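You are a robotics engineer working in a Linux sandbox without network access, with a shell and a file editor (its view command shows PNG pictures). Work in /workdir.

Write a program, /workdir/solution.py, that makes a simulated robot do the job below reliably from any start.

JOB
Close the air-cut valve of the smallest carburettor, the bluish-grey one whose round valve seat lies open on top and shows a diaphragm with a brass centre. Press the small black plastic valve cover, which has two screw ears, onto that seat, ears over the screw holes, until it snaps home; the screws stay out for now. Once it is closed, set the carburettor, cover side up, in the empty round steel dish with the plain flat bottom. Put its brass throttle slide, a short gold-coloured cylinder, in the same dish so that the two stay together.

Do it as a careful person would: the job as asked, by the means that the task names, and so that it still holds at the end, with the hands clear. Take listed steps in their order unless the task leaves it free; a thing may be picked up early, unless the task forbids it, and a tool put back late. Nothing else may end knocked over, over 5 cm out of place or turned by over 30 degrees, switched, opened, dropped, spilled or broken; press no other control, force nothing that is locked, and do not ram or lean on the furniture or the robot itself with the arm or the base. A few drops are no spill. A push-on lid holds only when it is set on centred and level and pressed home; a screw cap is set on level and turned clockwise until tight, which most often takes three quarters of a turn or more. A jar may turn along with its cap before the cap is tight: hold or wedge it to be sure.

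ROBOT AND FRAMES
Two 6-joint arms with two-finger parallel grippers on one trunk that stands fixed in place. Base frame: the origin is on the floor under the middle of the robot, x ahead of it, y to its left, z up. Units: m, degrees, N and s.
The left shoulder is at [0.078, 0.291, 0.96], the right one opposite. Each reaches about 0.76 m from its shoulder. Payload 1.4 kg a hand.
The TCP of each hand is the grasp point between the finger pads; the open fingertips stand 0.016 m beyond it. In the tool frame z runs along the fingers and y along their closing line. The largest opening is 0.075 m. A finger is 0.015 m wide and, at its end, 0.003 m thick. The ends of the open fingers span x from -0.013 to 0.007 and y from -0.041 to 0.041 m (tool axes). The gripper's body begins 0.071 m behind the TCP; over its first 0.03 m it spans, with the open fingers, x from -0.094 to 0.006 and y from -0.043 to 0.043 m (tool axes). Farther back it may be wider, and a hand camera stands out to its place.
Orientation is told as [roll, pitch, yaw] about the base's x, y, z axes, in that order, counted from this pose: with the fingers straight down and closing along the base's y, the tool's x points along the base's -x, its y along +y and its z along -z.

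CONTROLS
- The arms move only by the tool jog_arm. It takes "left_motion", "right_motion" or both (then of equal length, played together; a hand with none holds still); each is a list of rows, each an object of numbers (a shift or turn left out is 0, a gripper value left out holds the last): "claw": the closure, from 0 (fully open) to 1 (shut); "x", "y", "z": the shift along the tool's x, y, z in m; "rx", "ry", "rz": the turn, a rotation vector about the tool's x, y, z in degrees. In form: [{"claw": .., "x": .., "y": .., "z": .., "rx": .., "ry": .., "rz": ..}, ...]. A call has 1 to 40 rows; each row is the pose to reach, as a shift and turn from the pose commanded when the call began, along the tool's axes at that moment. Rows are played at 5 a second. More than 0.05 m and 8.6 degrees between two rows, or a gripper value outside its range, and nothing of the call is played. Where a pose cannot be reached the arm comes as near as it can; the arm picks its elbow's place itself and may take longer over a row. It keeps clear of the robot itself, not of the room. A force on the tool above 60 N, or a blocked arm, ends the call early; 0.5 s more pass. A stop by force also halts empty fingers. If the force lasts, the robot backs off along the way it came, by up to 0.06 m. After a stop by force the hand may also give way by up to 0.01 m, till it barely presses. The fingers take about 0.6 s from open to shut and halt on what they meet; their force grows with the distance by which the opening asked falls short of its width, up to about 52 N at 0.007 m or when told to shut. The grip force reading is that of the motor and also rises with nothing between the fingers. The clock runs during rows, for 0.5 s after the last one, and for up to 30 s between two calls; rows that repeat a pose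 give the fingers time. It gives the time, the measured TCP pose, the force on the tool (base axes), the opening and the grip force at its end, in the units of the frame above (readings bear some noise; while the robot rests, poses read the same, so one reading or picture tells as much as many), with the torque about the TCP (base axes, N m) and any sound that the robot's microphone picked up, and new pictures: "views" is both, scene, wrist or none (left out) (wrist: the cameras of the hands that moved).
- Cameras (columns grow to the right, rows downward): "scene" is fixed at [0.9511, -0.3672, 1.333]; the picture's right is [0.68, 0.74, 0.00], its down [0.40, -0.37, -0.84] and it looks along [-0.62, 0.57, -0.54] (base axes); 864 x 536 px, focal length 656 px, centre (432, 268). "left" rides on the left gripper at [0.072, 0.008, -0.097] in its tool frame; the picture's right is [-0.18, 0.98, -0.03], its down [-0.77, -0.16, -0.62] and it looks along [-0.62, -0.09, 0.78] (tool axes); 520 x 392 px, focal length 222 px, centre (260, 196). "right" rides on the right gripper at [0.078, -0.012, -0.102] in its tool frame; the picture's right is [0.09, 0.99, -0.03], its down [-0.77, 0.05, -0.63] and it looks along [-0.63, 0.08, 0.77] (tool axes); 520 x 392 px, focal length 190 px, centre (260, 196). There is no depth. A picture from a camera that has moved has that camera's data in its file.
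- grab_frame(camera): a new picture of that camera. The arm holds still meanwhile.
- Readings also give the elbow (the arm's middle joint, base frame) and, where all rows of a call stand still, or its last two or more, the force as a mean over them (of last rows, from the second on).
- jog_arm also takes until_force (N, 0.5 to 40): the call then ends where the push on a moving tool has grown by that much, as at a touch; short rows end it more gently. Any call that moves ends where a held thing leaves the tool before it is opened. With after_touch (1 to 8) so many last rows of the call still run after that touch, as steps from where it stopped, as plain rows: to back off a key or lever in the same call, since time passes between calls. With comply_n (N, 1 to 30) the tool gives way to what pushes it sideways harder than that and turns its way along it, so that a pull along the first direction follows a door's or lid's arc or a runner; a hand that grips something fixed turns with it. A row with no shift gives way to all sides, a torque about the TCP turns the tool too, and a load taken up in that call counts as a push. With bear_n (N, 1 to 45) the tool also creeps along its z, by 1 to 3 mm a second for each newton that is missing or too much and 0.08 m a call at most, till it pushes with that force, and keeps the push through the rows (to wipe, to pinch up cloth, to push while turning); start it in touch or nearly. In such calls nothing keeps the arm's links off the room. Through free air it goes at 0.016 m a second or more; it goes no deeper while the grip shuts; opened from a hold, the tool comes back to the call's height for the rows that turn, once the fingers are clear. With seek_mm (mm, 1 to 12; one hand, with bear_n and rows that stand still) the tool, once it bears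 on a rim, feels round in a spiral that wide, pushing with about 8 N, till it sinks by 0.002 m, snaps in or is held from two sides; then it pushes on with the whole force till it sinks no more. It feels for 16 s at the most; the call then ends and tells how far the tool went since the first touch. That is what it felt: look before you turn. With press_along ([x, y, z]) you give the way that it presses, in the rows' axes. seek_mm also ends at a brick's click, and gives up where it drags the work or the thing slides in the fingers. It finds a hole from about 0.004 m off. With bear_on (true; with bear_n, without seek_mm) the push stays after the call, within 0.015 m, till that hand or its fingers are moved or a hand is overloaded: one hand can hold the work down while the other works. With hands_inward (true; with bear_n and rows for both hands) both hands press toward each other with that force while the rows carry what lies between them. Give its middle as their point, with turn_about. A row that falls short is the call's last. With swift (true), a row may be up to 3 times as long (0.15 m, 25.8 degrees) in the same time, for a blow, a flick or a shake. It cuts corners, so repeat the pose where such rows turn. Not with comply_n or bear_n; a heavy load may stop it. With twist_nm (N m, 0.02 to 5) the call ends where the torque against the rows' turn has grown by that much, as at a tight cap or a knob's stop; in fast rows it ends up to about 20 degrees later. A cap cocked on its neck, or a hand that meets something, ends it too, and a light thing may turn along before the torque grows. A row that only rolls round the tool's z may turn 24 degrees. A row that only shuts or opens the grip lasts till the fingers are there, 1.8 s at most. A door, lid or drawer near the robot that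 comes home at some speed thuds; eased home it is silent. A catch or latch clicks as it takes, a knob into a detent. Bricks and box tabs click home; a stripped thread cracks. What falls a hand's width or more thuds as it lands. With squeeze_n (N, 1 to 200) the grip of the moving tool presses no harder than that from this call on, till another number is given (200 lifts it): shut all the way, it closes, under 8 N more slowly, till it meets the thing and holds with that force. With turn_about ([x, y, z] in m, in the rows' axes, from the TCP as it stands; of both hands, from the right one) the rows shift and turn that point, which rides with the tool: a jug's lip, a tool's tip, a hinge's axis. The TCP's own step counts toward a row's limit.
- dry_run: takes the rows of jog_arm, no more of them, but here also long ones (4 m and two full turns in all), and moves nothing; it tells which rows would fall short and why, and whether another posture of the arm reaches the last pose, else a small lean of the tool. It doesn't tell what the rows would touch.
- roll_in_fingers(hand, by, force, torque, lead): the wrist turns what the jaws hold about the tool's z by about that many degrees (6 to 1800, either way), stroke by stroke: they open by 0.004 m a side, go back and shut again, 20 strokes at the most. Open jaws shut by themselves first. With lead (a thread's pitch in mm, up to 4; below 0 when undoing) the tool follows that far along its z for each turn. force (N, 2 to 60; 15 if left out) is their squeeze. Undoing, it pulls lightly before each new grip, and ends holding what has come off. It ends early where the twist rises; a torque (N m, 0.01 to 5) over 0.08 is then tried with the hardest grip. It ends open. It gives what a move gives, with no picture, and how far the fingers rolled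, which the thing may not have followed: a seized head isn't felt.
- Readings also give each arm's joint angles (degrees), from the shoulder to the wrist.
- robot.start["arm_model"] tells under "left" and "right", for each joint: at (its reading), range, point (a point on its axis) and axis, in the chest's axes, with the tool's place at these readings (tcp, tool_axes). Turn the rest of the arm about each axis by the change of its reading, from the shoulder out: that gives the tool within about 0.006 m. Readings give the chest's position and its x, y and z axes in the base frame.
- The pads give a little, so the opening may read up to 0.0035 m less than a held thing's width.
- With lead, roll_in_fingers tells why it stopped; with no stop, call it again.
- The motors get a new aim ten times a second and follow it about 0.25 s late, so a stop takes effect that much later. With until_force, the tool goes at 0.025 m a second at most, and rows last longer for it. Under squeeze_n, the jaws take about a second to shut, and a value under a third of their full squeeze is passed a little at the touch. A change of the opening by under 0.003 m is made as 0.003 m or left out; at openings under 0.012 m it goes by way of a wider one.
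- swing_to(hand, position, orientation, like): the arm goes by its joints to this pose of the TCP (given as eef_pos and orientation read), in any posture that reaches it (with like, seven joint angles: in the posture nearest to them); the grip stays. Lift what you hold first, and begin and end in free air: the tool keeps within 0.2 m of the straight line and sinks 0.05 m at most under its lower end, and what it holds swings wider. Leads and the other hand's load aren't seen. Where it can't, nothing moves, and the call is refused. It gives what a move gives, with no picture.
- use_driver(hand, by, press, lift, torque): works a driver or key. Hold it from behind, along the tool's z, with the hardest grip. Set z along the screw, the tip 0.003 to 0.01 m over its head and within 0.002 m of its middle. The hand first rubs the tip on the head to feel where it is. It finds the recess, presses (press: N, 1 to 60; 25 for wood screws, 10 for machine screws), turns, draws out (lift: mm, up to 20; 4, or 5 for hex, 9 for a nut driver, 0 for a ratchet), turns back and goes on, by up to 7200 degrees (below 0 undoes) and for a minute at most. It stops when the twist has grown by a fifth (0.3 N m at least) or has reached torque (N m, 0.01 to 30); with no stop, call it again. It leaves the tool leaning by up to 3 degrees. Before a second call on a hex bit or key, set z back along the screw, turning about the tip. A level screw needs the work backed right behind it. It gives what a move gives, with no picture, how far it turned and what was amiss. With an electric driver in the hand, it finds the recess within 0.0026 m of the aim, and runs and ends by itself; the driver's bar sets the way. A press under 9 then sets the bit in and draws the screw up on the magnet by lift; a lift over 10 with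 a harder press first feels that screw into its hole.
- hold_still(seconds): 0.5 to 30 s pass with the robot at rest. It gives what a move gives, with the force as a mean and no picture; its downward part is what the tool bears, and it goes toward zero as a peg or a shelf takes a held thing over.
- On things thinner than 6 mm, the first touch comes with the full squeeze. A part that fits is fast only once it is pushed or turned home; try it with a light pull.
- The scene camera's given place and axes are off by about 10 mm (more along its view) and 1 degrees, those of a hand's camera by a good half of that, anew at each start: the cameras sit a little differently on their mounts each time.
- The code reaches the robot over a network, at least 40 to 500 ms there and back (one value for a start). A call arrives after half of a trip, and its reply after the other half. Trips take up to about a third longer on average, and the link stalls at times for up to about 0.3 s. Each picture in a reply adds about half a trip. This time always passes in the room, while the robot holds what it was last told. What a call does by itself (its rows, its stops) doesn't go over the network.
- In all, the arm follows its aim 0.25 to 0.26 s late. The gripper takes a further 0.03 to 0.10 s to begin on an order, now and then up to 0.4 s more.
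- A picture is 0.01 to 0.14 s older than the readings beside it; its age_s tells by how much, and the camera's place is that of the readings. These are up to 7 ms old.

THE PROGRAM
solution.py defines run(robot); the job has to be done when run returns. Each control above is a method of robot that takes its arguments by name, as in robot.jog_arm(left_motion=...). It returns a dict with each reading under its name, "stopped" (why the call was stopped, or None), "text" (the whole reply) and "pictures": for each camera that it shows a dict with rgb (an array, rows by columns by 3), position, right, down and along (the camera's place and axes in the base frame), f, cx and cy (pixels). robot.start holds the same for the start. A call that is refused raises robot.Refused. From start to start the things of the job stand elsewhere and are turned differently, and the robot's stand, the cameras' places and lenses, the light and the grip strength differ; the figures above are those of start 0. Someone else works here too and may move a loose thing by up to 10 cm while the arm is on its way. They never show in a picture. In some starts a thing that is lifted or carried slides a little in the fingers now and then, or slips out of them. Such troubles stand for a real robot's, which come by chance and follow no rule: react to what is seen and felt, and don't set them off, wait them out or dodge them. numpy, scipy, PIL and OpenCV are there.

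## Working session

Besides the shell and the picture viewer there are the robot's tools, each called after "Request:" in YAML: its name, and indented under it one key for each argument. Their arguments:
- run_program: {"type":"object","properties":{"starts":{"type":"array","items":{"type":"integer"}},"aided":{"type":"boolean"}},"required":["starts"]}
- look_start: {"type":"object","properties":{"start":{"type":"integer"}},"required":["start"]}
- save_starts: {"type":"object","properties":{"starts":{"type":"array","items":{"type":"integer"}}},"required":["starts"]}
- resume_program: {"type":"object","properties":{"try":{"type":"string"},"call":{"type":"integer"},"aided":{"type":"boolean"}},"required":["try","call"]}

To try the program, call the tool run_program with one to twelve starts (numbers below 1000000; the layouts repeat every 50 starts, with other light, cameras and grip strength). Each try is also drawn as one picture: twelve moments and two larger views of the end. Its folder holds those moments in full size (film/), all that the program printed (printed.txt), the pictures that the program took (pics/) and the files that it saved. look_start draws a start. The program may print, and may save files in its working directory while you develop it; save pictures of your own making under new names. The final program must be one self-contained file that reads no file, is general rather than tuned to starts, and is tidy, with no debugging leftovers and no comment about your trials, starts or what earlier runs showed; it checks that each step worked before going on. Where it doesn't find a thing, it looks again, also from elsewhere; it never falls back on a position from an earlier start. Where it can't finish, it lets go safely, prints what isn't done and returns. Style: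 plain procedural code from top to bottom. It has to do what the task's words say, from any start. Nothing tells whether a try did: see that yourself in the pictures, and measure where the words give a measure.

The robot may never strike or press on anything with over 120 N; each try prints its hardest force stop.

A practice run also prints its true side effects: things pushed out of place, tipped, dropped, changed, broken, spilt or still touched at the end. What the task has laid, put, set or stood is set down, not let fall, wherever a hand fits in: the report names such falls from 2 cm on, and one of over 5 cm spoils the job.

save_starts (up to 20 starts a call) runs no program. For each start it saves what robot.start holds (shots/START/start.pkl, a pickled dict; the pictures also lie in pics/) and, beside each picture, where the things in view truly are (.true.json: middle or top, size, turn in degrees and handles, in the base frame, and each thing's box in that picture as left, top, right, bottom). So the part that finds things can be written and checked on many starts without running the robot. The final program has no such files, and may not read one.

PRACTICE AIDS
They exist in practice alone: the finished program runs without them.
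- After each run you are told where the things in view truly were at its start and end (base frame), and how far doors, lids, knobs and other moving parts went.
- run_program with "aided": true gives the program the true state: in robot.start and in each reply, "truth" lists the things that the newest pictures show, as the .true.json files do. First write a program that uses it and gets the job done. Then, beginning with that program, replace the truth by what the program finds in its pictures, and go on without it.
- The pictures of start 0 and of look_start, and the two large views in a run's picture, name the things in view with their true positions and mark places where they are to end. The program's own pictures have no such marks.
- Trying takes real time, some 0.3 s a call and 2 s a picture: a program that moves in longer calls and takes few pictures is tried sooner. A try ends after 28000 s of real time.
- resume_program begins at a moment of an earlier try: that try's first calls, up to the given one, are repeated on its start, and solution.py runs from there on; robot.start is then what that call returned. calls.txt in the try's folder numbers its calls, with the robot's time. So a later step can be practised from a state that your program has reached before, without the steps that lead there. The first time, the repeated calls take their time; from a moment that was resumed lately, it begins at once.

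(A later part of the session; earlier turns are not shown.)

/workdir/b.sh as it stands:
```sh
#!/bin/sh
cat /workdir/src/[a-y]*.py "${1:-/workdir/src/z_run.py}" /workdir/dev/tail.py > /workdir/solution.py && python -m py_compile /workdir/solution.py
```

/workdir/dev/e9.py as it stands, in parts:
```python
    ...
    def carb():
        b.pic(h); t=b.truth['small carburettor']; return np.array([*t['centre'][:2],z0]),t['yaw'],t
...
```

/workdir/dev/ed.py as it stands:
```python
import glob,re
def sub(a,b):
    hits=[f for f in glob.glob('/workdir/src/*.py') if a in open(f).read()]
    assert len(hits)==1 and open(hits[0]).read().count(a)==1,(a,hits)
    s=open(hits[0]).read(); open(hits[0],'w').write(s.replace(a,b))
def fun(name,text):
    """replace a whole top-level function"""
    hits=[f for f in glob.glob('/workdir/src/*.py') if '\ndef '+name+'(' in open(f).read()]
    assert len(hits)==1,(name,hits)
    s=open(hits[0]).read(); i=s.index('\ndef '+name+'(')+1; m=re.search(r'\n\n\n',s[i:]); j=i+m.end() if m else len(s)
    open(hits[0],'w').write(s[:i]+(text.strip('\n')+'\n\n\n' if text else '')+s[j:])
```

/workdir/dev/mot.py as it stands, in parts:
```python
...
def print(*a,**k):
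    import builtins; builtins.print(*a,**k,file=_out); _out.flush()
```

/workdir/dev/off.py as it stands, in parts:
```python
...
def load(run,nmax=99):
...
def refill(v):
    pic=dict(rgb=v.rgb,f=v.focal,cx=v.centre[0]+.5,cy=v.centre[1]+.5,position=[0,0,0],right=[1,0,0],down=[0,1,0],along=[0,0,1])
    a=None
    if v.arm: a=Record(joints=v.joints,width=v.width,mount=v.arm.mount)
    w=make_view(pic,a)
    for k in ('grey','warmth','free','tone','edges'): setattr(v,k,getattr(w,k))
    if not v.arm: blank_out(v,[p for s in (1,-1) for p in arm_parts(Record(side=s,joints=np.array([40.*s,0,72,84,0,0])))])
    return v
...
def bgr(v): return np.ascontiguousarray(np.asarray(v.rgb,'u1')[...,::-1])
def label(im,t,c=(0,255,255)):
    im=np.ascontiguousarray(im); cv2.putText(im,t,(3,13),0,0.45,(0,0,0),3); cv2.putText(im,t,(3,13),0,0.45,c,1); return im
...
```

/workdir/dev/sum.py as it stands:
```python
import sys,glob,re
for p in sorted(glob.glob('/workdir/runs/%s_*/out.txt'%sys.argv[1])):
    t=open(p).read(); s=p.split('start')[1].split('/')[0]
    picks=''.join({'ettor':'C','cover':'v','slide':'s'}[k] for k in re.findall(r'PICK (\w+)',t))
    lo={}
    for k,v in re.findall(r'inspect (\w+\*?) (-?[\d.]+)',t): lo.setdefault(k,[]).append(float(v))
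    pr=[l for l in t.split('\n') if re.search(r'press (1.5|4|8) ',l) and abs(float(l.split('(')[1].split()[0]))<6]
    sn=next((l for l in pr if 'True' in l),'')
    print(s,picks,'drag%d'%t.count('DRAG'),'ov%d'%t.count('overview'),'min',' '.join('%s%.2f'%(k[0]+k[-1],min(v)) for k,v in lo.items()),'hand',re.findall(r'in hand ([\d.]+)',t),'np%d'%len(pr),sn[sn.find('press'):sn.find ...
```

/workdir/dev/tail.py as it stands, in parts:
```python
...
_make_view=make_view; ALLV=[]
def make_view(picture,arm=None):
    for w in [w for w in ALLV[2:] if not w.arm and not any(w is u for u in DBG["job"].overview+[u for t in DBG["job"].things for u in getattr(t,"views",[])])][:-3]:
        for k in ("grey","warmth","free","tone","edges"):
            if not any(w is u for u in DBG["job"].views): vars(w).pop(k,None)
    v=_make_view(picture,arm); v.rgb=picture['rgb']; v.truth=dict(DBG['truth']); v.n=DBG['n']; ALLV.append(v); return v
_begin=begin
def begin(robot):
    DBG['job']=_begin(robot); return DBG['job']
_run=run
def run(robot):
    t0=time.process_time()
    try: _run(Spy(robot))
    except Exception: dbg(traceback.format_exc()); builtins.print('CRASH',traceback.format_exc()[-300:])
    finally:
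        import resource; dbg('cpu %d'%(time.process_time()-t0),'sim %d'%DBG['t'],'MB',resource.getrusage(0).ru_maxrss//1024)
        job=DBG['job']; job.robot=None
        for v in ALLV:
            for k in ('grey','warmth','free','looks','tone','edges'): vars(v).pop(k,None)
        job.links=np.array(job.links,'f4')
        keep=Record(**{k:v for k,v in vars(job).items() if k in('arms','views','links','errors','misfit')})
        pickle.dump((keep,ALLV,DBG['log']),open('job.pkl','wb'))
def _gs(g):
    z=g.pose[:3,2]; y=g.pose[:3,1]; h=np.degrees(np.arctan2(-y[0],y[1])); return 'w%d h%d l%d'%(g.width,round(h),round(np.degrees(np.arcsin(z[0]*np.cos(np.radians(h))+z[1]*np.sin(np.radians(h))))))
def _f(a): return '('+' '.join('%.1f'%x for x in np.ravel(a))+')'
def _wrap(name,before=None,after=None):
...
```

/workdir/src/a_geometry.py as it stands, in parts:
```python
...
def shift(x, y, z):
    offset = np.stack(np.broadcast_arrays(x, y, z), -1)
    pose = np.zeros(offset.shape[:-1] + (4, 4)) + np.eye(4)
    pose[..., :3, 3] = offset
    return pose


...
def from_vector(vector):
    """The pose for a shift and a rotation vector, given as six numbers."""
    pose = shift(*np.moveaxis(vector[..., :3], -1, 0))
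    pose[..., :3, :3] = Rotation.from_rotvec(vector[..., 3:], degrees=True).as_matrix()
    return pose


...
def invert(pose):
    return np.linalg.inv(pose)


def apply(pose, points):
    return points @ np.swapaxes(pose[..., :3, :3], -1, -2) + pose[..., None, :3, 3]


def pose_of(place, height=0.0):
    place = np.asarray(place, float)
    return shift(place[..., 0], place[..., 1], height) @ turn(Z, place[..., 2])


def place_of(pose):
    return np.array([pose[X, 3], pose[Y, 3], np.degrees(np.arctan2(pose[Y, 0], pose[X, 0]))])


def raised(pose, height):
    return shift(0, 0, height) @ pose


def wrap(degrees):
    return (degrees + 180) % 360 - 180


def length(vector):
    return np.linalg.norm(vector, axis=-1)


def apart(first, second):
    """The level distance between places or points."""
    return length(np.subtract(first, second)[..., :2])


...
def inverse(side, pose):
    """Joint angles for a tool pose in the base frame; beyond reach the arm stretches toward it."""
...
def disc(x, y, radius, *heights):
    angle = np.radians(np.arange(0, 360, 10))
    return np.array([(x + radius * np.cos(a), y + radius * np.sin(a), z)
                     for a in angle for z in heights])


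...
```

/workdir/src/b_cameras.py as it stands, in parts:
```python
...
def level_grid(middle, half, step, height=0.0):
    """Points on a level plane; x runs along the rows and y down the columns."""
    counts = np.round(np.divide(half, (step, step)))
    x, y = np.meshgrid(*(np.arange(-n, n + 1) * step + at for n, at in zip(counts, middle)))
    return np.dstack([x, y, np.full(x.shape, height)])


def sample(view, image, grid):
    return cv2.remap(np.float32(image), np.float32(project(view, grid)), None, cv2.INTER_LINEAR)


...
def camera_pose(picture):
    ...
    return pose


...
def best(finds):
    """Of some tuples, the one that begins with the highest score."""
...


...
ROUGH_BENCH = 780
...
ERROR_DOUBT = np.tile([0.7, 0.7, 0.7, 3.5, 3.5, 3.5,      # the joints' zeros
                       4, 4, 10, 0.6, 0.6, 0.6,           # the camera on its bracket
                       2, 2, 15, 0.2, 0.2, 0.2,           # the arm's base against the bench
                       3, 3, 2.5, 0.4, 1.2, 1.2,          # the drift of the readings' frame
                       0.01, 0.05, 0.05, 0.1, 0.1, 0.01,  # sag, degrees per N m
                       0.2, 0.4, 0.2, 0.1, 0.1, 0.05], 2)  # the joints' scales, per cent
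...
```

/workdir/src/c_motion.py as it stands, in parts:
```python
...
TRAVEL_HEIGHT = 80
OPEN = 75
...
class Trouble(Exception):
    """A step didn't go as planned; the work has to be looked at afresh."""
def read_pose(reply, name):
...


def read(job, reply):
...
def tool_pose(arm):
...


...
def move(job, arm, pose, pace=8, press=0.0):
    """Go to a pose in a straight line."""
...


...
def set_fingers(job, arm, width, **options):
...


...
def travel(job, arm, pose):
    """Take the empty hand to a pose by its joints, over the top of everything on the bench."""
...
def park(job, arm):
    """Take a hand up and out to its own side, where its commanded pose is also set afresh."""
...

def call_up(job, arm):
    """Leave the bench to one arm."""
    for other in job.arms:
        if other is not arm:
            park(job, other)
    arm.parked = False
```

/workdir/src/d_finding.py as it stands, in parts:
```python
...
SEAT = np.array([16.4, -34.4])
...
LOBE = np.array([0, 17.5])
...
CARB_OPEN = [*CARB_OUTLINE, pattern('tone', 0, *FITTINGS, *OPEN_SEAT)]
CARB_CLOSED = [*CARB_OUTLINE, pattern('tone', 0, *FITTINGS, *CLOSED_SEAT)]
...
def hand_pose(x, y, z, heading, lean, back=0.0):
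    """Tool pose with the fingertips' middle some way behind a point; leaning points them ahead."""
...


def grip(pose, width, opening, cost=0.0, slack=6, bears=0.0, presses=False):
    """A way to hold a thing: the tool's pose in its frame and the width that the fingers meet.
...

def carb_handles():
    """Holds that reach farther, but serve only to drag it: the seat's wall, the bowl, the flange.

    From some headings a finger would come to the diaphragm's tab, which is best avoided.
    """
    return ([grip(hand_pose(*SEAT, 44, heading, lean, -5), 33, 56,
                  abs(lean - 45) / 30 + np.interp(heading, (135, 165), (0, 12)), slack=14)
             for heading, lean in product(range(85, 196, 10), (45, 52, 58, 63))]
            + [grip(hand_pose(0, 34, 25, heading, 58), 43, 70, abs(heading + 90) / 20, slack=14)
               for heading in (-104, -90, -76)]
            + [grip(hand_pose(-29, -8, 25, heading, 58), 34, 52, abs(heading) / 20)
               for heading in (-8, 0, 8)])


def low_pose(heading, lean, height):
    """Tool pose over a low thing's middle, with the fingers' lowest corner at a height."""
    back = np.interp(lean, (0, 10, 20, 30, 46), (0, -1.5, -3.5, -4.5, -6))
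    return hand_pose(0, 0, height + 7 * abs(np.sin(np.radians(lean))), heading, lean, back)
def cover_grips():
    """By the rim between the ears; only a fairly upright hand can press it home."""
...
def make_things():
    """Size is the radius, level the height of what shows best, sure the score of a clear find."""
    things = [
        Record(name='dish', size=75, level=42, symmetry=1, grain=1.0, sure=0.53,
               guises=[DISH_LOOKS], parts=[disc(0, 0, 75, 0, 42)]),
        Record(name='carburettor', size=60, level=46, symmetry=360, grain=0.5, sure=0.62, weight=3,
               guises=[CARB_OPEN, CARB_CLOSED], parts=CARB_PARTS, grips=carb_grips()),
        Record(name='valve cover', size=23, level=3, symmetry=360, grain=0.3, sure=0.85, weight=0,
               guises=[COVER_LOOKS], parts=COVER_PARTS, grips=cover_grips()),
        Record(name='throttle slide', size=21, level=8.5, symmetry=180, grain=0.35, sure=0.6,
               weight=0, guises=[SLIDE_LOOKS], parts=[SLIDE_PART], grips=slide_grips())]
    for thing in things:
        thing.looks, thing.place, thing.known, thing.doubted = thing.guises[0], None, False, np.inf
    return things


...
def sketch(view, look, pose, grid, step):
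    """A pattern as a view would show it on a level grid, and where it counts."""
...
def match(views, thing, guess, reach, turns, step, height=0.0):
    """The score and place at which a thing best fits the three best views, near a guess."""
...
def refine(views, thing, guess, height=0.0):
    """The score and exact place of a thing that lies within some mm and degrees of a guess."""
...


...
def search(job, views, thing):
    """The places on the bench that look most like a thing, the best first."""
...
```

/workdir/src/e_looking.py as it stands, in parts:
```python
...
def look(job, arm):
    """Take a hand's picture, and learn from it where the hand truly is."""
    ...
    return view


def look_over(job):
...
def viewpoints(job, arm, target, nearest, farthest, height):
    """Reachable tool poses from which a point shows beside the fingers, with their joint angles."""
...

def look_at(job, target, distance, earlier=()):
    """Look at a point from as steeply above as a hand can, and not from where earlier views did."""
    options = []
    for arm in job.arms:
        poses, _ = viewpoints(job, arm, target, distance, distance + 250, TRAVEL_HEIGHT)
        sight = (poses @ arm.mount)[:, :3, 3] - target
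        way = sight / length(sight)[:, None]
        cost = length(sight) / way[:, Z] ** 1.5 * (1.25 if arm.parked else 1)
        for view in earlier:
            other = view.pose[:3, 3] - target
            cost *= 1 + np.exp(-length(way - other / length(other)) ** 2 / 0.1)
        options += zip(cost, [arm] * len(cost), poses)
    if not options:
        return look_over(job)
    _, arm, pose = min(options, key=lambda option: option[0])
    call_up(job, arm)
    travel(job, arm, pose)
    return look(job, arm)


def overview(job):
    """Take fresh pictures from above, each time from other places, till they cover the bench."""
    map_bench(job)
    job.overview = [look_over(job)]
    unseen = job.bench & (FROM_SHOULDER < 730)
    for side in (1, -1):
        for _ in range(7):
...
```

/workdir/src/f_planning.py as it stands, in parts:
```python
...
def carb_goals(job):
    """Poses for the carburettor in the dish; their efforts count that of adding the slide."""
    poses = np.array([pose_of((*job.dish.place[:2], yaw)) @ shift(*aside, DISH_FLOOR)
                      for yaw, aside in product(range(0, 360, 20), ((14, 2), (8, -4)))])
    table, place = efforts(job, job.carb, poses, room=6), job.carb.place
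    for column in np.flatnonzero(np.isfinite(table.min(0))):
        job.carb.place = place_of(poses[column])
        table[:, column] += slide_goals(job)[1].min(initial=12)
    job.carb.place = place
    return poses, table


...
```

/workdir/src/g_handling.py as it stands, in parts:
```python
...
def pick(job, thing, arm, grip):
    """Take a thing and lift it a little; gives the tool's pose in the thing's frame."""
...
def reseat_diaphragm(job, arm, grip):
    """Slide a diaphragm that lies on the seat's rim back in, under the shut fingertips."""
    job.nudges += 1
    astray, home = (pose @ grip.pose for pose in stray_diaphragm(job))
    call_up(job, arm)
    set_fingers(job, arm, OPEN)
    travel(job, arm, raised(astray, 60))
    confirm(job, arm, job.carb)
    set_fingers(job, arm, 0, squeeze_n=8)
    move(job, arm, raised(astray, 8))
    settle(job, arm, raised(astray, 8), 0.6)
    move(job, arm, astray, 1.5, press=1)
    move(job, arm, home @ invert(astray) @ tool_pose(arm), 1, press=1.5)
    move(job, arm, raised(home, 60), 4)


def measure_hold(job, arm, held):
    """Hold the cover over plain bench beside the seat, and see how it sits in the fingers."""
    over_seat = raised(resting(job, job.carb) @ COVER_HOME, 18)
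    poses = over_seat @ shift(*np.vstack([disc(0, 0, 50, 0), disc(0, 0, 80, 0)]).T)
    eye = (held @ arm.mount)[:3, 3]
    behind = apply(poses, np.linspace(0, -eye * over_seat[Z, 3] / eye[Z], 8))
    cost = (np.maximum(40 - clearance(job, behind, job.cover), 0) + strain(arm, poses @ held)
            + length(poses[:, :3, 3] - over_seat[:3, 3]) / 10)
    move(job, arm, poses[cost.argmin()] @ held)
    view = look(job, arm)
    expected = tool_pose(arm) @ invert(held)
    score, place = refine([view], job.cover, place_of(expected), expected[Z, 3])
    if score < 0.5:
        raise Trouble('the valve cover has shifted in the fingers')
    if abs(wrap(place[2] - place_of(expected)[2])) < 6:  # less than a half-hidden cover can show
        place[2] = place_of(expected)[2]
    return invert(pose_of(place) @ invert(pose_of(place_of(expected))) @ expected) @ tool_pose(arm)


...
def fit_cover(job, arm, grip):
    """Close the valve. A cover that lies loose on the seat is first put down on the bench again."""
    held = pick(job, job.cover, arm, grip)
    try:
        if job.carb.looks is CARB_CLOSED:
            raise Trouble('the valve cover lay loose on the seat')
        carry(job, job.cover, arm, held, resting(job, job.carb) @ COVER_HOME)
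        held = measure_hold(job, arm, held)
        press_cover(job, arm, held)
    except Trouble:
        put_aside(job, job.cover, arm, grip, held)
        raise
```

```bash
cd /workdir && ./b.sh && wc -l solution.py && python tmp/w1.py 042_start141 left 335 344 600 150 | cut -c1-170; python tmp/w1.py 042_start141 left 411 416 600 150 | cut -c1-170
```

```text
1643 solution.py
335 4 [ 6.75  1.66  4.78 -0.26  0.64  1.07] [571.3 136.9 871.3] [9.8, -51.8, 9.6] [-4.9, 2.3, -2.4] 0.0337 []
336 11 [35.73 -5.92 20.12 -0.08  0.21  0.7 ] [572.2 134.9 837.9] [9.7, -52.0, 9.5] [-0.8, -1.0, -0.9] 0.0337 []
337 4 [ 0.63  1.17  1.95  0.58  0.77 -0.69] [571.8 136.1 835.2] [9.6, -51.9, 9.6] [0.9, -1.3, -1.7] 0.0337 []
338 10 [42.14  3.71  9.38 -1.05  3.57  3.65] [573.9 135.5 824.5] [10.1, -52.9, 9.5] [-1.7, 1.2, 2.9] 0.0337 []
339 1 [0 0 0 0 0 0] [573.9 135.8 823.6] [10.2, -52.9, 9.2] [-0.5, -0.9, 2.9] 0.0341 []
340 4 [18.46  3.74  2.9  -0.34  2.57  1.76] [572.  134.9 820.2] [10.8, -52.5, 8.7] [-1.6, 0.9, 4.6] 0.0341 []
341 6 [-20.93  -3.8   -4.51   0.16  -3.35  -1.53] [572.6 134.9 821.1] [10.9, -52.7, 8.7] [-0.3, 1.0, 1.3] 0.0341 []
342 1 [0 0 0 0 0 0] [572.1 135.2 820.5] [11.3, -52.7, 8.2] [0.2, 0.3, 1.5] 0.042 []
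343 9 [-14.93   1.53 -21.66   0.23  -0.92  -0.95] [563.5 132.  832.2] [10.9, -52.6, 8.4] [3.1, -0.6, -0.6] 0.042 []
344 11 [-15.79   4.55 -54.35   0.07  -0.11  -0.  ] [532.4 120.3 879.2] [10.7, -52.7, 8.6] [3.4, -0.9, -0.6] 0.042 []
411 9 [16.18 -2.24 25.77 -0.11 -0.1   0.11] [559.2 137.  829.5] [4.3, -32.1, -76.4] [0.4, -0.6, 0.7] 0.0157 []
412 11 [10.15 -2.67 14.25  0.3   0.33 -0.22] [560.5 135.7 815.6] [4.7, -32.3, -76.6] [1.2, -0.9, 2.3] 0.0157 []
413 4 [-2.38  3.27 -3.93 -0.53 -0.1   0.35] [560.6 136.  815.8] [4.7, -32.3, -76.6] [-2.4, 1.0, 0.2] 0.0157 []
414 1 [0 0 0 0 0 0] [560.7 136.  815.7] [4.7, -32.3, -76.6] [-0.9, -0.1, 0.3] 0.0237 []
415 9 [-10.94   3.39 -26.33  -0.8   -0.8    0.59] [556.9 143.  829. ] [4.1, -31.8, -76.1] [0.6, -0.4, -1.7] 0.0237 []
416 11 [ -8.78   0.88 -59.34   0.05   0.06   0.01] [548.5 165.  883.2] [4.2, -31.9, -76.2] [1.5, -0.3, -1.8] 0.0237 []
```

```bash
cd /workdir && grep -c NUDGE runs/042_start817/out.txt; cat > tmp/e5.py <<'EOF'
import sys; sys.path.insert(0,'/workdir/dev')
from ed import *
fun('carb_handles','''
def carb_handles():
    """Holds that reach farther, but serve only to drag it: by the seat, the bowl or the flange.

    Across the seat's lobe a finger comes close to the diaphragm's tab, so that is the last choice.
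    """
    handles = [grip(hand_pose(0, 34, 25, skew - 90, 58), 43, 70, abs(skew) / 20, slack=14)
               for skew in (-14, 0, 14)]
    handles += [grip(hand_pose(-29, -8, 25, skew, 58), 34, 52, abs(skew) / 20)
                for skew in (-8, 0, 8)]
    for skew, lean in product(range(-30, 21, 10), (45, 52, 58, 63)):
        cost, lobe = (lean - 45) / 30, LOBE[Y] * np.sin(np.radians(205 + skew))
        handles += [grip(hand_pose(*SEAT, 44, 115 + skew, lean, -5), 33, 56, cost, slack=14),
                    grip(hand_pose(*SEAT, 43, 205 + skew, lean, -3.5 - lobe), 36, 56,
                         cost + 3 + abs(skew) / 20, slack=14)]
    return handles
''')
sub("((14, 2), (8, -4))","((13, -1), (8, -4))")
sub("guises=[CARB_OPEN, CARB_CLOSED], parts","guises=[CARB_OPEN], parts")
sub('''    held = pick(job, job.cover, arm, grip)
    try:
        if job.carb''','''    held = pick(job, job.cover, arm, grip)
    job.carb.guises = [CARB_OPEN, CARB_CLOSED]
    try:
        if job.carb''')
fun('look_at','''
def look_at(job, target, distance, earlier=()):
    """Look at a point from as steeply above as a hand can, and not from where earlier views did.

    What is round the point should neither lie behind a finger nor outside the picture.
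    """
    options, ring = [], disc(*target[:2], 0.3 * distance, target[Z])
    for arm in job.arms:
        poses, _ = viewpoints(job, arm, target, distance, distance + 250, TRAVEL_HEIGHT)
        if not len(poses):
            continue
        sight = (poses @ arm.mount)[:, :3, 3] - target
        way = sight / length(sight)[:, None]
        cost = length(sight) / way[:, Z] ** 1.5 * (1.25 if arm.parked else 1)
        cost /= 0.2 + sample(arm.outlook, arm.outlook.free, apply(invert(poses), ring)).mean(1)
        for view in earlier:
            other = view.pose[:3, 3] - target
            cost *= 1 + np.exp(-length(way - other / length(other)) ** 2 / 0.1)
        options += zip(cost, [arm] * len(cost), poses)
    if not options:
        return look_over(job)
    _, arm, pose = min(options, key=lambda option: option[0])
    call_up(job, arm)
    travel(job, arm, pose)
    return look(job, arm)
''')
fun('begin','''
def begin(robot):
    job = Record(robot=robot, arms=[], things=make_things(), random=np.random.default_rng(0),
                 views=[], overview=[], links=[], errors=np.zeros(len(ERROR_DOUBT)),
                 surveyed=False, snapped=False, stage=0, setbacks=0, nudges=0)
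    job.dish, job.carb, job.cover, job.slide = job.things
    for name, side in (('left', 1), ('right', -1)):
        pose, picture = read_pose(robot.start, name), robot.start['pictures'][name]
        joints, mount = inverse(side, pose), invert(pose) @ camera_pose(picture)
        arm = Record(name=name, side=side, joints=joints, aim=joints, command=joints,
                     lead=np.zeros(6), width=OPEN, load=0, holding=[], parked=False,
                     zero=0, scale=0, sag=0, drift=np.eye(4), trim=np.eye(4),
                     base=shift(0, 0, -ROUGH_BENCH), mount=mount, given_mount=mount)
        arm.outlook = make_view(picture, arm)
        job.arms.append(arm)
    read(job, robot.start)
    return job
''')
sub('''    move(job, arm, raised(home, 60), 4)
''','''    move(job, arm, raised(home, 60), 4)
    set_fingers(job, arm, OPEN)
''')
EOF
python tmp/e5.py; python - <<'EOF'
s=open('/workdir/dev/tail.py').read()
s=s.replace("def make_view(picture,arm=None):\n","def make_view(picture,arm=None):\n    if 'job' not in DBG: return _make_view(picture,arm)\n")
open('/workdir/dev/tail.py','w').write(s)
s=open('/workdir/dev/sum.py').read()
s=s.replace("'ov%d'%t.count('overview')","'ov%d'%t.count('overview')+' NUDGE'*t.count('NUDGE')")
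open('/workdir/dev/sum.py','w').write(s)
EOF
./b.sh; grep -n "set_fingers" src/*.py | cut -c1-110
```

```text
1
src/c_motion.py:120:def set_fingers(job, arm, width, **options):
src/e_looking.py:173:                set_fingers(job, arm, width)
src/g_handling.py:11:    set_fingers(job, arm, OPEN)
src/g_handling.py:15:    set_fingers(job, arm, grip.opening)
src/g_handling.py:25:    set_fingers(job, arm, 0, squeeze_n=60)
src/g_handling.py:37:    set_fingers(job, arm, opening)
src/g_handling.py:77:        set_fingers(job, arm, 0, squeeze_n=8)
src/g_handling.py:137:    set_fingers(job, arm, OPEN)
src/g_handling.py:140:    set_fingers(job, arm, 0, squeeze_n=8)
src/g_handling.py:146:    set_fingers(job, arm, OPEN)
src/z_run.py:44:            set_fingers(job, arm, OPEN)
```

```bash
cd /workdir && cat > tmp/e6.py <<'EOF'
import sys; sys.path.insert(0,'/workdir/dev')
from ed import *
fun('call_up','''
def call_up(job, arm):
    """Leave the bench to one arm, with its fingers open."""
    for other in job.arms:
        if other is not arm:
            park(job, other)
    arm.parked = False
    if arm.width < OPEN - 3:
        set_fingers(job, arm, OPEN)
''')
sub('''    call_up(job, arm)
    set_fingers(job, arm, OPEN)
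    travel(job, arm, raised(resting''','''    call_up(job, arm)
    travel(job, arm, raised(resting''')
sub('''    call_up(job, arm)
    set_fingers(job, arm, OPEN)
    travel(job, arm, raised(astray''','''    call_up(job, arm)
    travel(job, arm, raised(astray''')
sub('''    move(job, arm, raised(home, 60), 4)
    set_fingers(job, arm, OPEN)
''','''    move(job, arm, raised(home, 60), 4)
''')
EOF
python tmp/e6.py; ./b.sh
```

```text
(no output)
```

Request:
run_program:
  starts: [867,1129,1205,1312,1407,1520]

```text
start 867: the program ran to its end; ended at 909 s after 308 calls; force stops 0; side effects: none; picture: runs/044_start867/film.png
truly, at the start (base frame, m): small carburettor middle [0.735, -0.255, 0.807], turned 159.0 degrees; steel parts dish middle [0.7, -0.048, 0.805], turned 70.0 degrees; brass throttle slide middle [0.613, -0.155, 0.792], turned 6.0 degrees; black valve cover middle [0.671, -0.363, 0.788], turned -68.0 degrees
truly, at the end (base frame, m): small carburettor middle [0.702, -0.031, 0.821], turned 102.0 degrees; steel parts dish middle [0.7, -0.05, 0.805], turned 72.0 degrees; brass throttle slide middle [0.707, -0.086, 0.806], turned 12.0 degrees
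truly, parts that move: parts scale tare button slides from 0 (shut) to 2 (open) mm: -0 at the start, -0 to -0 on the way, -0 at the end
Done

start 1129: the program ran to its end; ended at 1250 s after 445 calls; force stops 0; side effects: none; picture: runs/044_start1129/film.png
truly, at the start (base frame, m): small carburettor middle [0.754, 0.092, 0.805], turned 82.0 degrees; steel parts dish middle [0.602, 0.243, 0.803], turned -70.0 degrees; brass throttle slide middle [0.542, 0.039, 0.79], turned 114.0 degrees
truly, at the end (base frame, m): small carburettor middle [0.56, 0.25, 0.819], turned 20.0 degrees; steel parts dish middle [0.547, 0.249, 0.803], turned -69.0 degrees; brass throttle slide middle [0.504, 0.255, 0.804], turned -100.0 degrees
Setback: the valve cover didn't snap home
Setback: the dish has been moved
Done

start 1205: the program ran to its end; ended at 842 s after 278 calls; force stops 0; side effects: none; picture: runs/044_start1205/film.png
truly, at the start (base frame, m): small carburettor middle [0.549, -0.104, 0.809], turned -2.0 degrees; steel parts dish middle [0.58, 0.168, 0.806], turned 29.0 degrees; brass throttle slide middle [0.659, 0.005, 0.794], turned 61.0 degrees; valve diaphragm middle [0.564, -0.136, 0.83]; black valve cover middle [0.636, -0.242, 0.79], turned -83.0 degrees
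truly, at the end (base frame, m): small carburettor middle [0.59, 0.173, 0.823], turned 20.0 degrees; steel parts dish middle [0.58, 0.167, 0.806], turned 29.0 degrees; brass throttle slide middle [0.543, 0.163, 0.808], turned 96.0 degrees
Done

start 1312: the program ran to its end; ended at 679 s after 242 calls; force stops 0; side effects: none; picture: runs/044_start1312/film.png
truly, at the start (base frame, m): small carburettor middle [0.529, 0.442, 0.81], turned -21.0 degrees; steel parts dish middle [0.384, 0.659, 0.808], turned 34.0 degrees; brass throttle slide middle [0.228, 0.573, 0.795], turned -166.0 degrees; wire brush middle [0.159, 0.859, 0.807], turned -76.0 degrees; valve diaphragm middle [0.532, 0.407, 0.831]
truly, at the end (base frame, m): small carburettor middle [0.394, 0.672, 0.824], turned 61.0 degrees; steel parts dish middle [0.384, 0.659, 0.808], turned 34.0 degrees; brass throttle slide middle [0.352, 0.629, 0.809], turned 136.0 degrees; black valve cover middle [0.429, 0.671, 0.852], turned 60.0 degrees; wire brush middle [0.159, 0.859, 0.807], turned -76.0 degrees
Done

start 1407: the program ran to its end; ended at 938 s after 297 calls; force stops 0; side effects: none; picture: runs/044_start1407/film.png
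truly, at the start (base frame, m): small carburettor middle [0.615, 0.028, 0.807], turned -170.0 degrees; steel parts dish middle [0.732, 0.239, 0.805], turned -118.0 degrees; brass throttle slide middle [0.496, 0.185, 0.792], turned -11.0 degrees; valve diaphragm middle [0.594, 0.057, 0.828]
truly, at the end (base frame, m): small carburettor middle [0.787, 0.275, 0.821], turned -1.0 degrees; steel parts dish middle [0.777, 0.28, 0.805], turned -119.0 degrees; brass throttle slide middle [0.745, 0.29, 0.806], turned 74.0 degrees
Setback: the dish has been moved
Done

start 1520: the program ran to its end; ended at 696 s after 220 calls; force stops 0; side effects: none; picture: runs/044_start1520/film.png
truly, at the start (base frame, m): small carburettor middle [0.383, -0.075, 0.8], turned -114.0 degrees; steel parts dish middle [0.553, 0.161, 0.797], turned 150.0 degrees; brass throttle slide middle [0.353, 0.014, 0.785], turned -66.0 degrees; long paper towel middle [0.245, -0.579, 0.778], its own corners [[0.229, -0.46, 0.777], [0.151, -0.523, 0.777], [0.291, -0.668, 0.779], [0.305, -0.549, 0.779]], 100% lying open; flat paper towel middle [0.316, -0.575, 0.777], its own corners [[0.326, -0.452, 0.777], [0.179, -0.567, 0.777], [0.313, -0.679, 0.785], [0.444, -0.596, 0.777]], 100% lying open; valve diaphragm middle [0.347, -0.077, 0.821]; crumpled tissue middle [0.34, -0.6, 0.785]; creased paper towel middle [0.207, -0.63, 0.778], its own corners [[0.201, -0.549, 0.777], [0.143, -0.647, 0.777], [0.232, -0.723, 0.777], [0.279, -0.657, 0.777]], 100% lying open; carburettor top plate middle [0.26, -0.685, 0.782], turned -150.0 degrees; rusty nut middle [0.286, -0.716, 0.78], turned -113.0 degrees; loose screw middle [0.268, -0.722, 0.779], turned -11.0 degrees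; throttle spring middle [0.363, -0.701, 0.781], turned 164.0 degrees; emery strip middle [0.332, -0.712, 0.777], its own corners [[0.316, -0.698, 0.779], [0.296, -0.711, 0.778], [0.358, -0.728, 0.776], [0.366, -0.713, 0.776]], 100% lying open; black valve cover middle [0.304, -0.192, 0.781], turned -114.0 degrees; clear screwdriver middle [0.305, -0.747, 0.784], turned 172.0 degrees; brown rag middle [0.187, -0.759, 0.781], its own corners [[0.228, -0.766, 0.778], [0.145, -0.757, 0.777], [0.143, -0.781, 0.778], [0.225, -0.785, 0.781]], 53% lying open
truly, at the end (base frame, m): small carburettor middle [0.567, 0.16, 0.814], turned 0.0 degrees; steel parts dish middle [0.553, 0.161, 0.797], turned 150.0 degrees; brass throttle slide middle [0.516, 0.181, 0.799], turned 60.0 degrees; long paper towel middle [0.245, -0.579, 0.778], its own corners [[0.229, -0.46, 0.777], [0.151, -0.523, 0.777], [0.291, -0.668, 0.779], [0.305, -0.549, 0.779]], 100% lying open; flat paper towel middle [0.316, -0.575, 0.777], its own corners [[0.326, -0.452, 0.777], [0.179, -0.567, 0.777], [0.313, -0.679, 0.785], [0.444, -0.596, 0.777]], 100% lying open; crumpled tissue middle [0.34, -0.6, 0.785]; creased paper towel middle [0.207, -0.63, 0.778], its own corners [[0.201, -0.549, 0.777], [0.143, -0.647, 0.777], [0.232, -0.723, 0.777], [0.279, -0.657, 0.777]], 100% lying open; carburettor top plate middle [0.26, -0.685, 0.782], turned -150.0 degrees; rusty nut middle [0.286, -0.716, 0.78], turned -113.0 degrees; throttle spring middle [0.363, -0.701, 0.781], turned 164.0 degrees; emery strip middle [0.332, -0.712, 0.777], its own corners [[0.316, -0.698, 0.779], [0.296, -0.711, 0.778], [0.358, -0.728, 0.776], [0.366, -0.713, 0.776]], 100% lying open; clear screwdriver middle [0.305, -0.747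, 0.784], turned 172.0 degrees; brown rag middle [0.187, -0.759, 0.781], its own corners [[0.228, -0.766, 0.778], [0.145, -0.757, 0.777], [0.143, -0.781, 0.778], [0.225, -0.785, 0.781]], 53% lying open; wooden pick middle [0.368, -0.739, 0.781], turned 166.0 degrees; tiny open spanner middle [0.23, -0.779, 0.778], turned -137.0 degrees; long red screwdriver middle [0.282, -0.778, 0.791], turned 178.0 degrees
truly, parts that move: throttle drum turns from 0 (shut) to 75 (open) degrees: -0 at the start, -0 to -0 on the way, -0 at the end; choke lever turns from 0 (shut) to 50 (open) degrees: 0 at the start, 0 to 0 on the way, 0 at the end; shaft of the bright starter on the bench turns from 0 (shut) to 360 (open) degrees: -0 at the start, -0 to -0 on the way, -0 at the end; idle screw turns from 0 (shut) to 720 (open) degrees: 0 at the start, 0 to 0 on the way, 0 at the end
Done
```

```bash
cd /workdir && python dev/sum.py 044; grep -A6 -h DRAG runs/044*/out.txt | grep "PICK\|held\|inspect" | cut -c1-100
```

```text
1129 CvvvCCs drag0 ov1 min dh0.55 er0.77 cr0.89 se0.67 e*0.76 hand ['0.69', '0.68'] np20 press 1.5 (-0.4 -0.3 -0.3 -0.2 0.0 -0.1)  ["press_cover the valve cover didn't snap home", 'advance the dish has been moved']  cpu 240 sim 1249 MB 581
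1205 CvvCs drag0 ov1 min dh0.67 er0.73 cr0.91 se0.67 e*0.74 hand ['0.72'] np2 press 1.5 (0.0 0.2 -0.2 0.2 -0.2 0.1)  []  cpu 193 sim 841 MB 557
1312 CvvCs drag0 ov1 min dh0.67 er0.77 cr0.90 se0.71 e*0.74 hand ['0.72'] np2 press 1.5 (-0.2 0.0 0.1 -0.1 -0.0 -0.0)  []  cpu 167 sim 679 MB 465
1407 CCvvCs drag0 ov1 min dh0.62 er0.74 cr0.91 se0.72 e*0.68 hand ['0.61'] np2 press 1.5 (-0.3 0.0 -0.6 -0.0 -0.0 0.1)  ['pick the dish has been moved']  cpu 194 sim 938 MB 597
1520 vCs drag0 ov1 min dh0.62 er0.75 cr0.92 se0.71 e*0.73 hand ['0.66'] np2 press 1.5 (-0.5 0.1 -0.7 0.0 0.1 0.2)  []  cpu 154 sim 696 MB 515
867 CCvvCs drag1 ov1 min dh0.52 er0.75 cr0.88 se0.70 e*0.73 hand ['0.68'] np2 press 1.5 (0.5 -0.0 0.1 -0.1 -0.1 0.2)  []  cpu 187 sim 909 MB 530
93 PICK ettor right w36 h-155 l58
103  held (-0.3 -0.1 0.4 -0.0 0.1 -0.0) w39.7 bend50
114 inspect ettor 0.75 (689 -267 129) moved 1.3
114 PICK ettor right w49 h-90 l52
```

```bash
cd /workdir && awk '/PICK cover/{c++} c>=2' runs/044_start1129/out.txt | grep -v "press 4\|press 1.5.*False" | sed -n '1,/PICK ettor/p' | cut -c1-130; grep "inspect dish" runs/044_start867/out.txt | cut -d' ' -f1,4 | tr '\n' ';'; cat > tmp/w14.py <<'EOF'
exec(open('/workdir/dev/srch.py').read())
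run=sys.argv[1]; t=open(f'/workdir/runs/{run}/out.txt').read()
job,allv,log=pickle.load(open(f'/workdir/runs/{run}/job.pkl','rb')); ims=[]
for n in re.findall(r'(\d+)  in hand',t):
    for v in [v for v in allv if v.arm and v.n>=int(n)][:2]:
        ims.append(label(cv2.resize(bgr(v)[110:300,165:355],None,fx=2,fy=2,interpolation=cv2.INTER_CUBIC),str(v.n)))
cv2.imwrite('/workdir/tmp/a.png',np.uint8(255*(np.hstack(ims)/255)**0.7))
EOF
python tmp/w14.py 044_start1129
```

```text
166 PICK cover left w24 h-64 l20
169  confirm cover 0.88 (0.1 0.6 -0.2) 0.89 (0.1 0.1 0.1) D 0.38/2 0.72/1 jump (0.7 -0.2 -0.0) n318
176  held (-0.2 0.3 -0.8 0.0 0.0 0.0) w24.4 bend57
182  in hand 0.69 (4.5 0.0 -0.0 0.1 0.1 20.0) w24.4
185  confirm ettor 0.73 (-0.1 -0.0 0.0) 0.60 (0.4 -0.3 -0.2) D 0.61/0 0.75/1 jump (0.0 0.1 -0.1) n235
196   press 8 (-0.1 1.4 -2.1 0.3 -0.1 0.3) bend48 False
208   press 8 (-1.2 1.1 -1.8 0.0 0.0 3.8) bend49 False
216   press 8 (0.2 0.4 -1.9 0.0 -0.1 -3.6) bend47 False
221   press 8 (0.9 0.7 -2.3 0.2 0.3 0.3) bend47 False
227   press 8 (-1.6 3.1 -1.6 0.2 -0.1 0.3) bend49 False
243   press 8 (-1.1 -0.7 -2.0 0.1 -0.1 0.1) bend48 False
244 !! TROUBLE press_cover the valve cover didn't snap home
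246  set_down (504.0 512.0 103.7) z0 from z34 load0.0 w24.2
249  let_go w24.2 (1.3 1.8 0.5 0.1 0.0 0.5)
259 inspect dish 0.63 (601 241 0) moved 3.5
263 inspect ettor 0.77 (527 409 65) moved 1.1
267 inspect cover 0.91 (503 508 86) moved 3.8
271 inspect slide 0.71 (541 39 113) moved 0.6
271 PICK cover left w24 h-52 l20
274  confirm cover 0.87 (-0.5 -0.1 -0.2) 0.90 (-0.2 -0.2 -1.0) D 0.05/68 0.74/2 jump (1.4 -0.0 -0.0) n197
285  held (-0.9 1.2 -1.2 0.2 0.1 0.1) w24.4 bend66
290  in hand 0.68 (-0.6 -1.9 -0.0 0.0 -0.0 0.0) w24.4
293  confirm ettor 0.74 (0.0 0.0 0.2) 0.60 (0.5 -0.2 0.0) D 0.54/2 0.75/2 jump (-0.3 -0.0 -0.1) n372
301    >> jog_arm None ['heard: snap']
301   press 1.5 (-0.4 -0.3 -0.3 -0.2 0.0 -0.1) bend49 True
303  let_go w24.4 
311 inspect dish 0.62 (600 242 0) moved 1.4
316 inspect ettor* 0.78 (527 410 65) moved 1.2
316 PICK ettor left w34 h0 l37
81 0.60;224 0.62;259 0.60;293 0.52;
```

View /workdir/tmp/a.png

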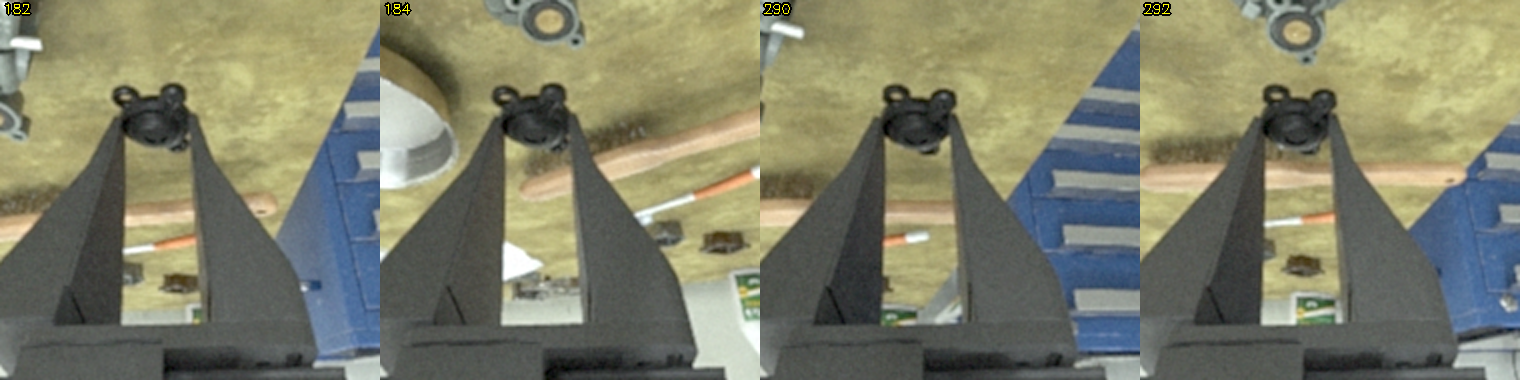

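```bash
cd /workdir && cat > tmp/w15.py <<'EOF'
exec(open('/workdir/dev/srch.py').read())
def _gs(g):
    z=g.pose[:3,2]; y=g.pose[:3,1]; h=np.degrees(np.arctan2(-y[0],y[1])); return 'w%d h%d l%d'%(g.width,round(h),round(np.degrees(np.arcsin(z[0]*np.cos(np.radians(h))+z[1]*np.sin(np.radians(h))))))
G={_gs(g):g for g in cover_grips() if g.presses}; D=[]
for p in sorted(glob.glob('/workdir/runs/*/job.pkl')):
    run=p.split('/')[-2]
    if int(run[:3])<26: continue
    t=open(f'/workdir/runs/{run}/out.txt').read()
    if 'in hand' not in t: continue
    job,allv,log=pickle.load(open(p,'rb'))
    for seg in t.split('PICK cover ')[1:]:
        m=re.search(r'(\d+)  in hand',seg)
        if not m: continue
        g=G.get(seg.split('\n')[0].split(' ',1)[1]); h=np.array(re.search(r'held \(([^)]*)\)',seg).group(1).split(),float)
        if g is None: continue
        v=[v for v in allv if v.n==int(m.group(1))][0]; vars(v.arm).pop('outlook',None)
        D.append((run,v,_gs(g),v.pose@invert(v.arm.mount)@invert(from_vector(h)@g.pose),seg.split('True')[0].count('press 8')))
pickle.dump(D,open('/workdir/tmp/hand_views.pkl','wb'))
EOF
python tmp/w15.py; cat > tmp/w16.py <<'EOF'
exec(open('/workdir/dev/srch.py').read())
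D=pickle.load(open('/workdir/tmp/hand_views.pkl','rb')); c=make_things()[2]; ims=[]; R=[]
for run,v,g,e,np8 in D:
    refill(v); p0=place_of(e); s1,p1=refine([v],c,p0,e[2,3]); s0,q=match([v],c,p0,7,np.zeros(1),0.3,e[2,3])
    R.append((s1-s0,run,v,g,e,np8,s0,s1,wrap(p1[2]-p0[2]),apart(q,p0),apart(p1,p0),q))
R.sort(key=lambda r:-r[0]); print(len(R),'gain pct',np.percentile([r[0] for r in R],[50,75,90]),'yaw',np.percentile([abs(r[8]) for r in R],[50,75,90]))
for d,run,v,g,e,np8,s0,s1,dy,a0,a1,q in R[:7]:
    print(run,v.n,g,'fails',np8,'%.2f %.2f yaw %.0f shift %.1f %.1f'%(s0,s1,dy,a0,a1))
    gr=level_grid(q,31.5,0.3,3+e[2,3]); im=np.uint8(255*(sample(v,bgr(v),gr)/255)**.6); f=sample(v,v.free,gr)<1; im[f,0]=160
    sh,cn=sketch(v,c.looks[0],pose_of(q,e[2,3]),gr,0.3); cv2.drawContours(im,cv2.findContours(np.uint8(sh<50),1,1)[0],-1,(0,0,255)); ims.append(im)
cv2.imwrite('/workdir/tmp/a.png',np.hstack(ims))
EOF
python tmp/w16.py
```

```text
61 gain pct [0.   0.   0.01] yaw [0.73 1.15 3.48]
040_start91 182 w24 h-64 l10 fails 6 0.51 0.61 yaw -13 shift 8.1 9.5
027_start28 221 w24 h116 l10 fails 5 0.67 0.69 yaw 5 shift 0.9 1.4
042_start1036 237 w24 h-64 l0 fails 0 0.69 0.71 yaw 4 shift 2.0 1.5
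044_start1129 290 w24 h-52 l20 fails 0 0.70 0.72 yaw -5 shift 1.9 2.3
037_start91 253 w24 h116 l10 fails 6 0.64 0.66 yaw 3 shift 0.9 1.1
027_start28 358 w24 h-64 l10 fails 0 0.71 0.72 yaw 4 shift 3.4 3.4
044_start1129 182 w24 h-64 l20 fails 6 0.70 0.71 yaw 9 shift 2.3 3.6
```

View /workdir/tmp/a.png

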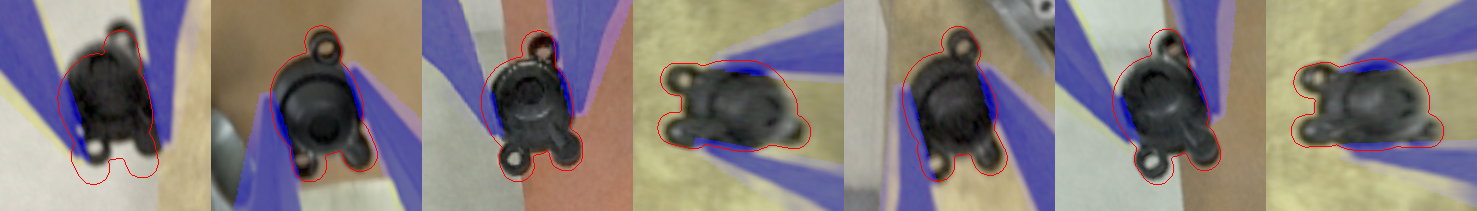

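```bash
cd /workdir && cat > tmp/e7.py <<'EOF'
import sys; sys.path.insert(0,'/workdir/dev')
from ed import *
sub('''    """Hold the cover over plain bench beside the seat, and see how it sits in the fingers."""
''','''    """Hold the cover over plain bench beside the seat, and see how it sits in the fingers.

    Half hidden as it is, it counts as turned only where that fits clearly better.
    """
''')
sub('''    score, place = refine([view], job.cover, place_of(expected), expected[Z, 3])
    if score < 0.5:
        raise Trouble('the valve cover has shifted in the fingers')
    if abs(wrap(place[2] - place_of(expected)[2])) < 6:  # less than a half-hidden cover can show
        place[2] = place_of(expected)[2]
    return invert(pose_of(place) @ invert(pose_of(place_of(expected))) @ expected) @ tool_pose(arm)
''','''    guess, height = place_of(expected), expected[Z, 3]
    score, place = match([view], job.cover, guess, 7, np.zeros(1), job.cover.grain, height)
    score, place = best([(score + 0.04, place), refine([view], job.cover, guess, height)])
    if score < 0.53 or apart(place, guess) > 7:
        raise Trouble('the valve cover has shifted in the fingers')
    return invert(pose_of(place) @ invert(pose_of(guess)) @ expected) @ tool_pose(arm)
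''')
EOF
python tmp/e7.py; ./b.sh; rm -rf tmp/src_045; cp -r src tmp/src_045
```

```text
(no output)
```

Request:
run_program:
  starts: [1625,1730,1839,1940,2042,2143]

```text
start 1625: the program ran to its end; ended at 1130 s after 334 calls; force stops 0; side effects: none; picture: runs/045_start1625/film.png
truly, at the start (base frame, m): small carburettor middle [0.671, -0.078, 0.811], turned 160.0 degrees; steel parts dish middle [0.656, 0.169, 0.808], turned 170.0 degrees; brass throttle slide middle [0.515, -0.027, 0.796], turned 173.0 degrees
truly, at the end (base frame, m): small carburettor middle [0.661, 0.184, 0.825], turned 81.0 degrees; steel parts dish middle [0.656, 0.169, 0.808], turned 170.0 degrees; brass throttle slide middle [0.651, 0.125, 0.81], turned -8.0 degrees
Done

start 1730: the program ran to its end; ended at 1011 s after 333 calls; force stops 0; side effects: none; picture: runs/045_start1730/film.png
truly, at the start (base frame, m): small carburettor middle [0.684, 0.003, 0.806], turned -17.0 degrees; steel parts dish middle [0.657, 0.22, 0.803], turned 87.0 degrees; brass throttle slide middle [0.519, -0.063, 0.791], turned 22.0 degrees
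truly, at the end (base frame, m): small carburettor middle [0.667, 0.211, 0.82], turned -40.0 degrees; steel parts dish middle [0.657, 0.22, 0.803], turned 87.0 degrees; brass throttle slide middle [0.641, 0.262, 0.804], turned -159.0 degrees
Done

start 1839: the program ran to its end; ended at 953 s after 287 calls; force stops 0; side effects: none; picture: runs/045_start1839/film.png
truly, at the start (base frame, m): small carburettor middle [0.638, -0.117, 0.81], turned -68.0 degrees; steel parts dish middle [0.621, 0.148, 0.808], turned 130.0 degrees; brass throttle slide middle [0.517, -0.074, 0.795], turned 19.0 degrees; valve diaphragm middle [0.614, -0.144, 0.831]
truly, at the end (base frame, m): small carburettor middle [0.635, 0.149, 0.824], turned 22.0 degrees; steel parts dish middle [0.621, 0.148, 0.808], turned 131.0 degrees; brass throttle slide middle [0.581, 0.132, 0.809], turned -69.0 degrees
Done

start 1940: the program ran to its end; ended at 998 s after 335 calls; force stops 0; side effects: none; picture: runs/045_start1940/film.png
truly, at the start (base frame, m): small carburettor middle [0.692, 0.06, 0.806], turned -158.0 degrees; steel parts dish middle [0.637, 0.211, 0.803], turned -86.0 degrees; brass throttle slide middle [0.531, 0.16, 0.791], turned -104.0 degrees; valve diaphragm middle [0.666, 0.084, 0.827]
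truly, at the end (base frame, m): small carburettor middle [0.648, 0.217, 0.82], turned 39.0 degrees; steel parts dish middle [0.637, 0.211, 0.803], turned -86.0 degrees; brass throttle slide middle [0.604, 0.182, 0.805], turned 130.0 degrees
Done

start 2042: the program ran to its end; ended at 895 s after 286 calls; force stops 0; side effects: none; picture: runs/045_start2042/film.png
truly, at the start (base frame, m): small carburettor middle [0.662, -0.047, 0.806], turned 46.0 degrees; steel parts dish middle [0.642, 0.2, 0.804], turned -122.0 degrees; brass throttle slide middle [0.698, 0.05, 0.791], turned -51.0 degrees
truly, at the end (base frame, m): small carburettor middle [0.655, 0.186, 0.82], turned -39.0 degrees; steel parts dish middle [0.642, 0.2, 0.804], turned -122.0 degrees; brass throttle slide middle [0.625, 0.231, 0.805], turned 28.0 degrees
Done

start 2143: the program ran to its end; ended at 969 s after 324 calls; force stops 0; side effects: none; picture: runs/045_start2143/film.png
truly, at the start (base frame, m): small carburettor middle [0.677, -0.062, 0.811], turned 16.0 degrees; steel parts dish middle [0.664, 0.256, 0.808], turned 164.0 degrees; brass throttle slide middle [0.635, 0.052, 0.796], turned 89.0 degrees
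truly, at the end (base frame, m): small carburettor middle [0.673, 0.247, 0.825], turned -40.0 degrees; steel parts dish middle [0.664, 0.257, 0.808], turned 164.0 degrees; brass throttle slide middle [0.649, 0.301, 0.81], turned -161.0 degrees
Done
```

```bash
cd /workdir && python dev/sum.py 045
```

```text
1625 CvvCss drag0 ov1 min dh0.65 er0.71 cr0.91 se0.61 e*0.78 hand ['0.68'] np2 press 1.5 (0.1 0.1 -0.1 -0.1 -0.2 -0.2)  []  cpu 204 sim 1129 MB 612
1730 CvvCss drag0 ov1 min dh0.67 er0.78 cr0.89 se0.64 e*0.74 hand ['0.66'] np2 press 1.5 (0.2 -1.1 0.1 -0.0 0.0 -0.0)  []  cpu 195 sim 1011 MB 595
1839 CvvCs drag0 ov1 min dh0.67 er0.75 cr0.90 se0.69 e*0.75 hand ['0.68'] np2 press 1.5 (0.4 -1.0 -1.0 -0.2 -0.1 -0.3)  []  cpu 181 sim 953 MB 526
1940 CCvvCss drag1 ov1 min dh0.64 er0.78 cr0.91 se0.74 e*0.74 hand ['0.64'] np2 press 1.5 (0.1 -0.5 0.1 -0.0 0.0 0.1)  []  cpu 218 sim 998 MB 598
2042 CvvCs drag0 ov1 min dh0.67 er0.76 cr0.92 se0.73 e*0.73 hand ['0.68'] np2 press 1.5 (0.3 0.2 -0.2 0.0 -0.0 -0.1)  []  cpu 175 sim 895 MB 527
2143 CvvCss drag0 ov1 min dh0.60 er0.77 cr0.90 se0.63 e*0.74 hand ['0.69'] np2 press 1.5 (0.3 -0.4 -0.0 -0.1 0.2 0.0)  []  cpu 183 sim 968 MB 529
```

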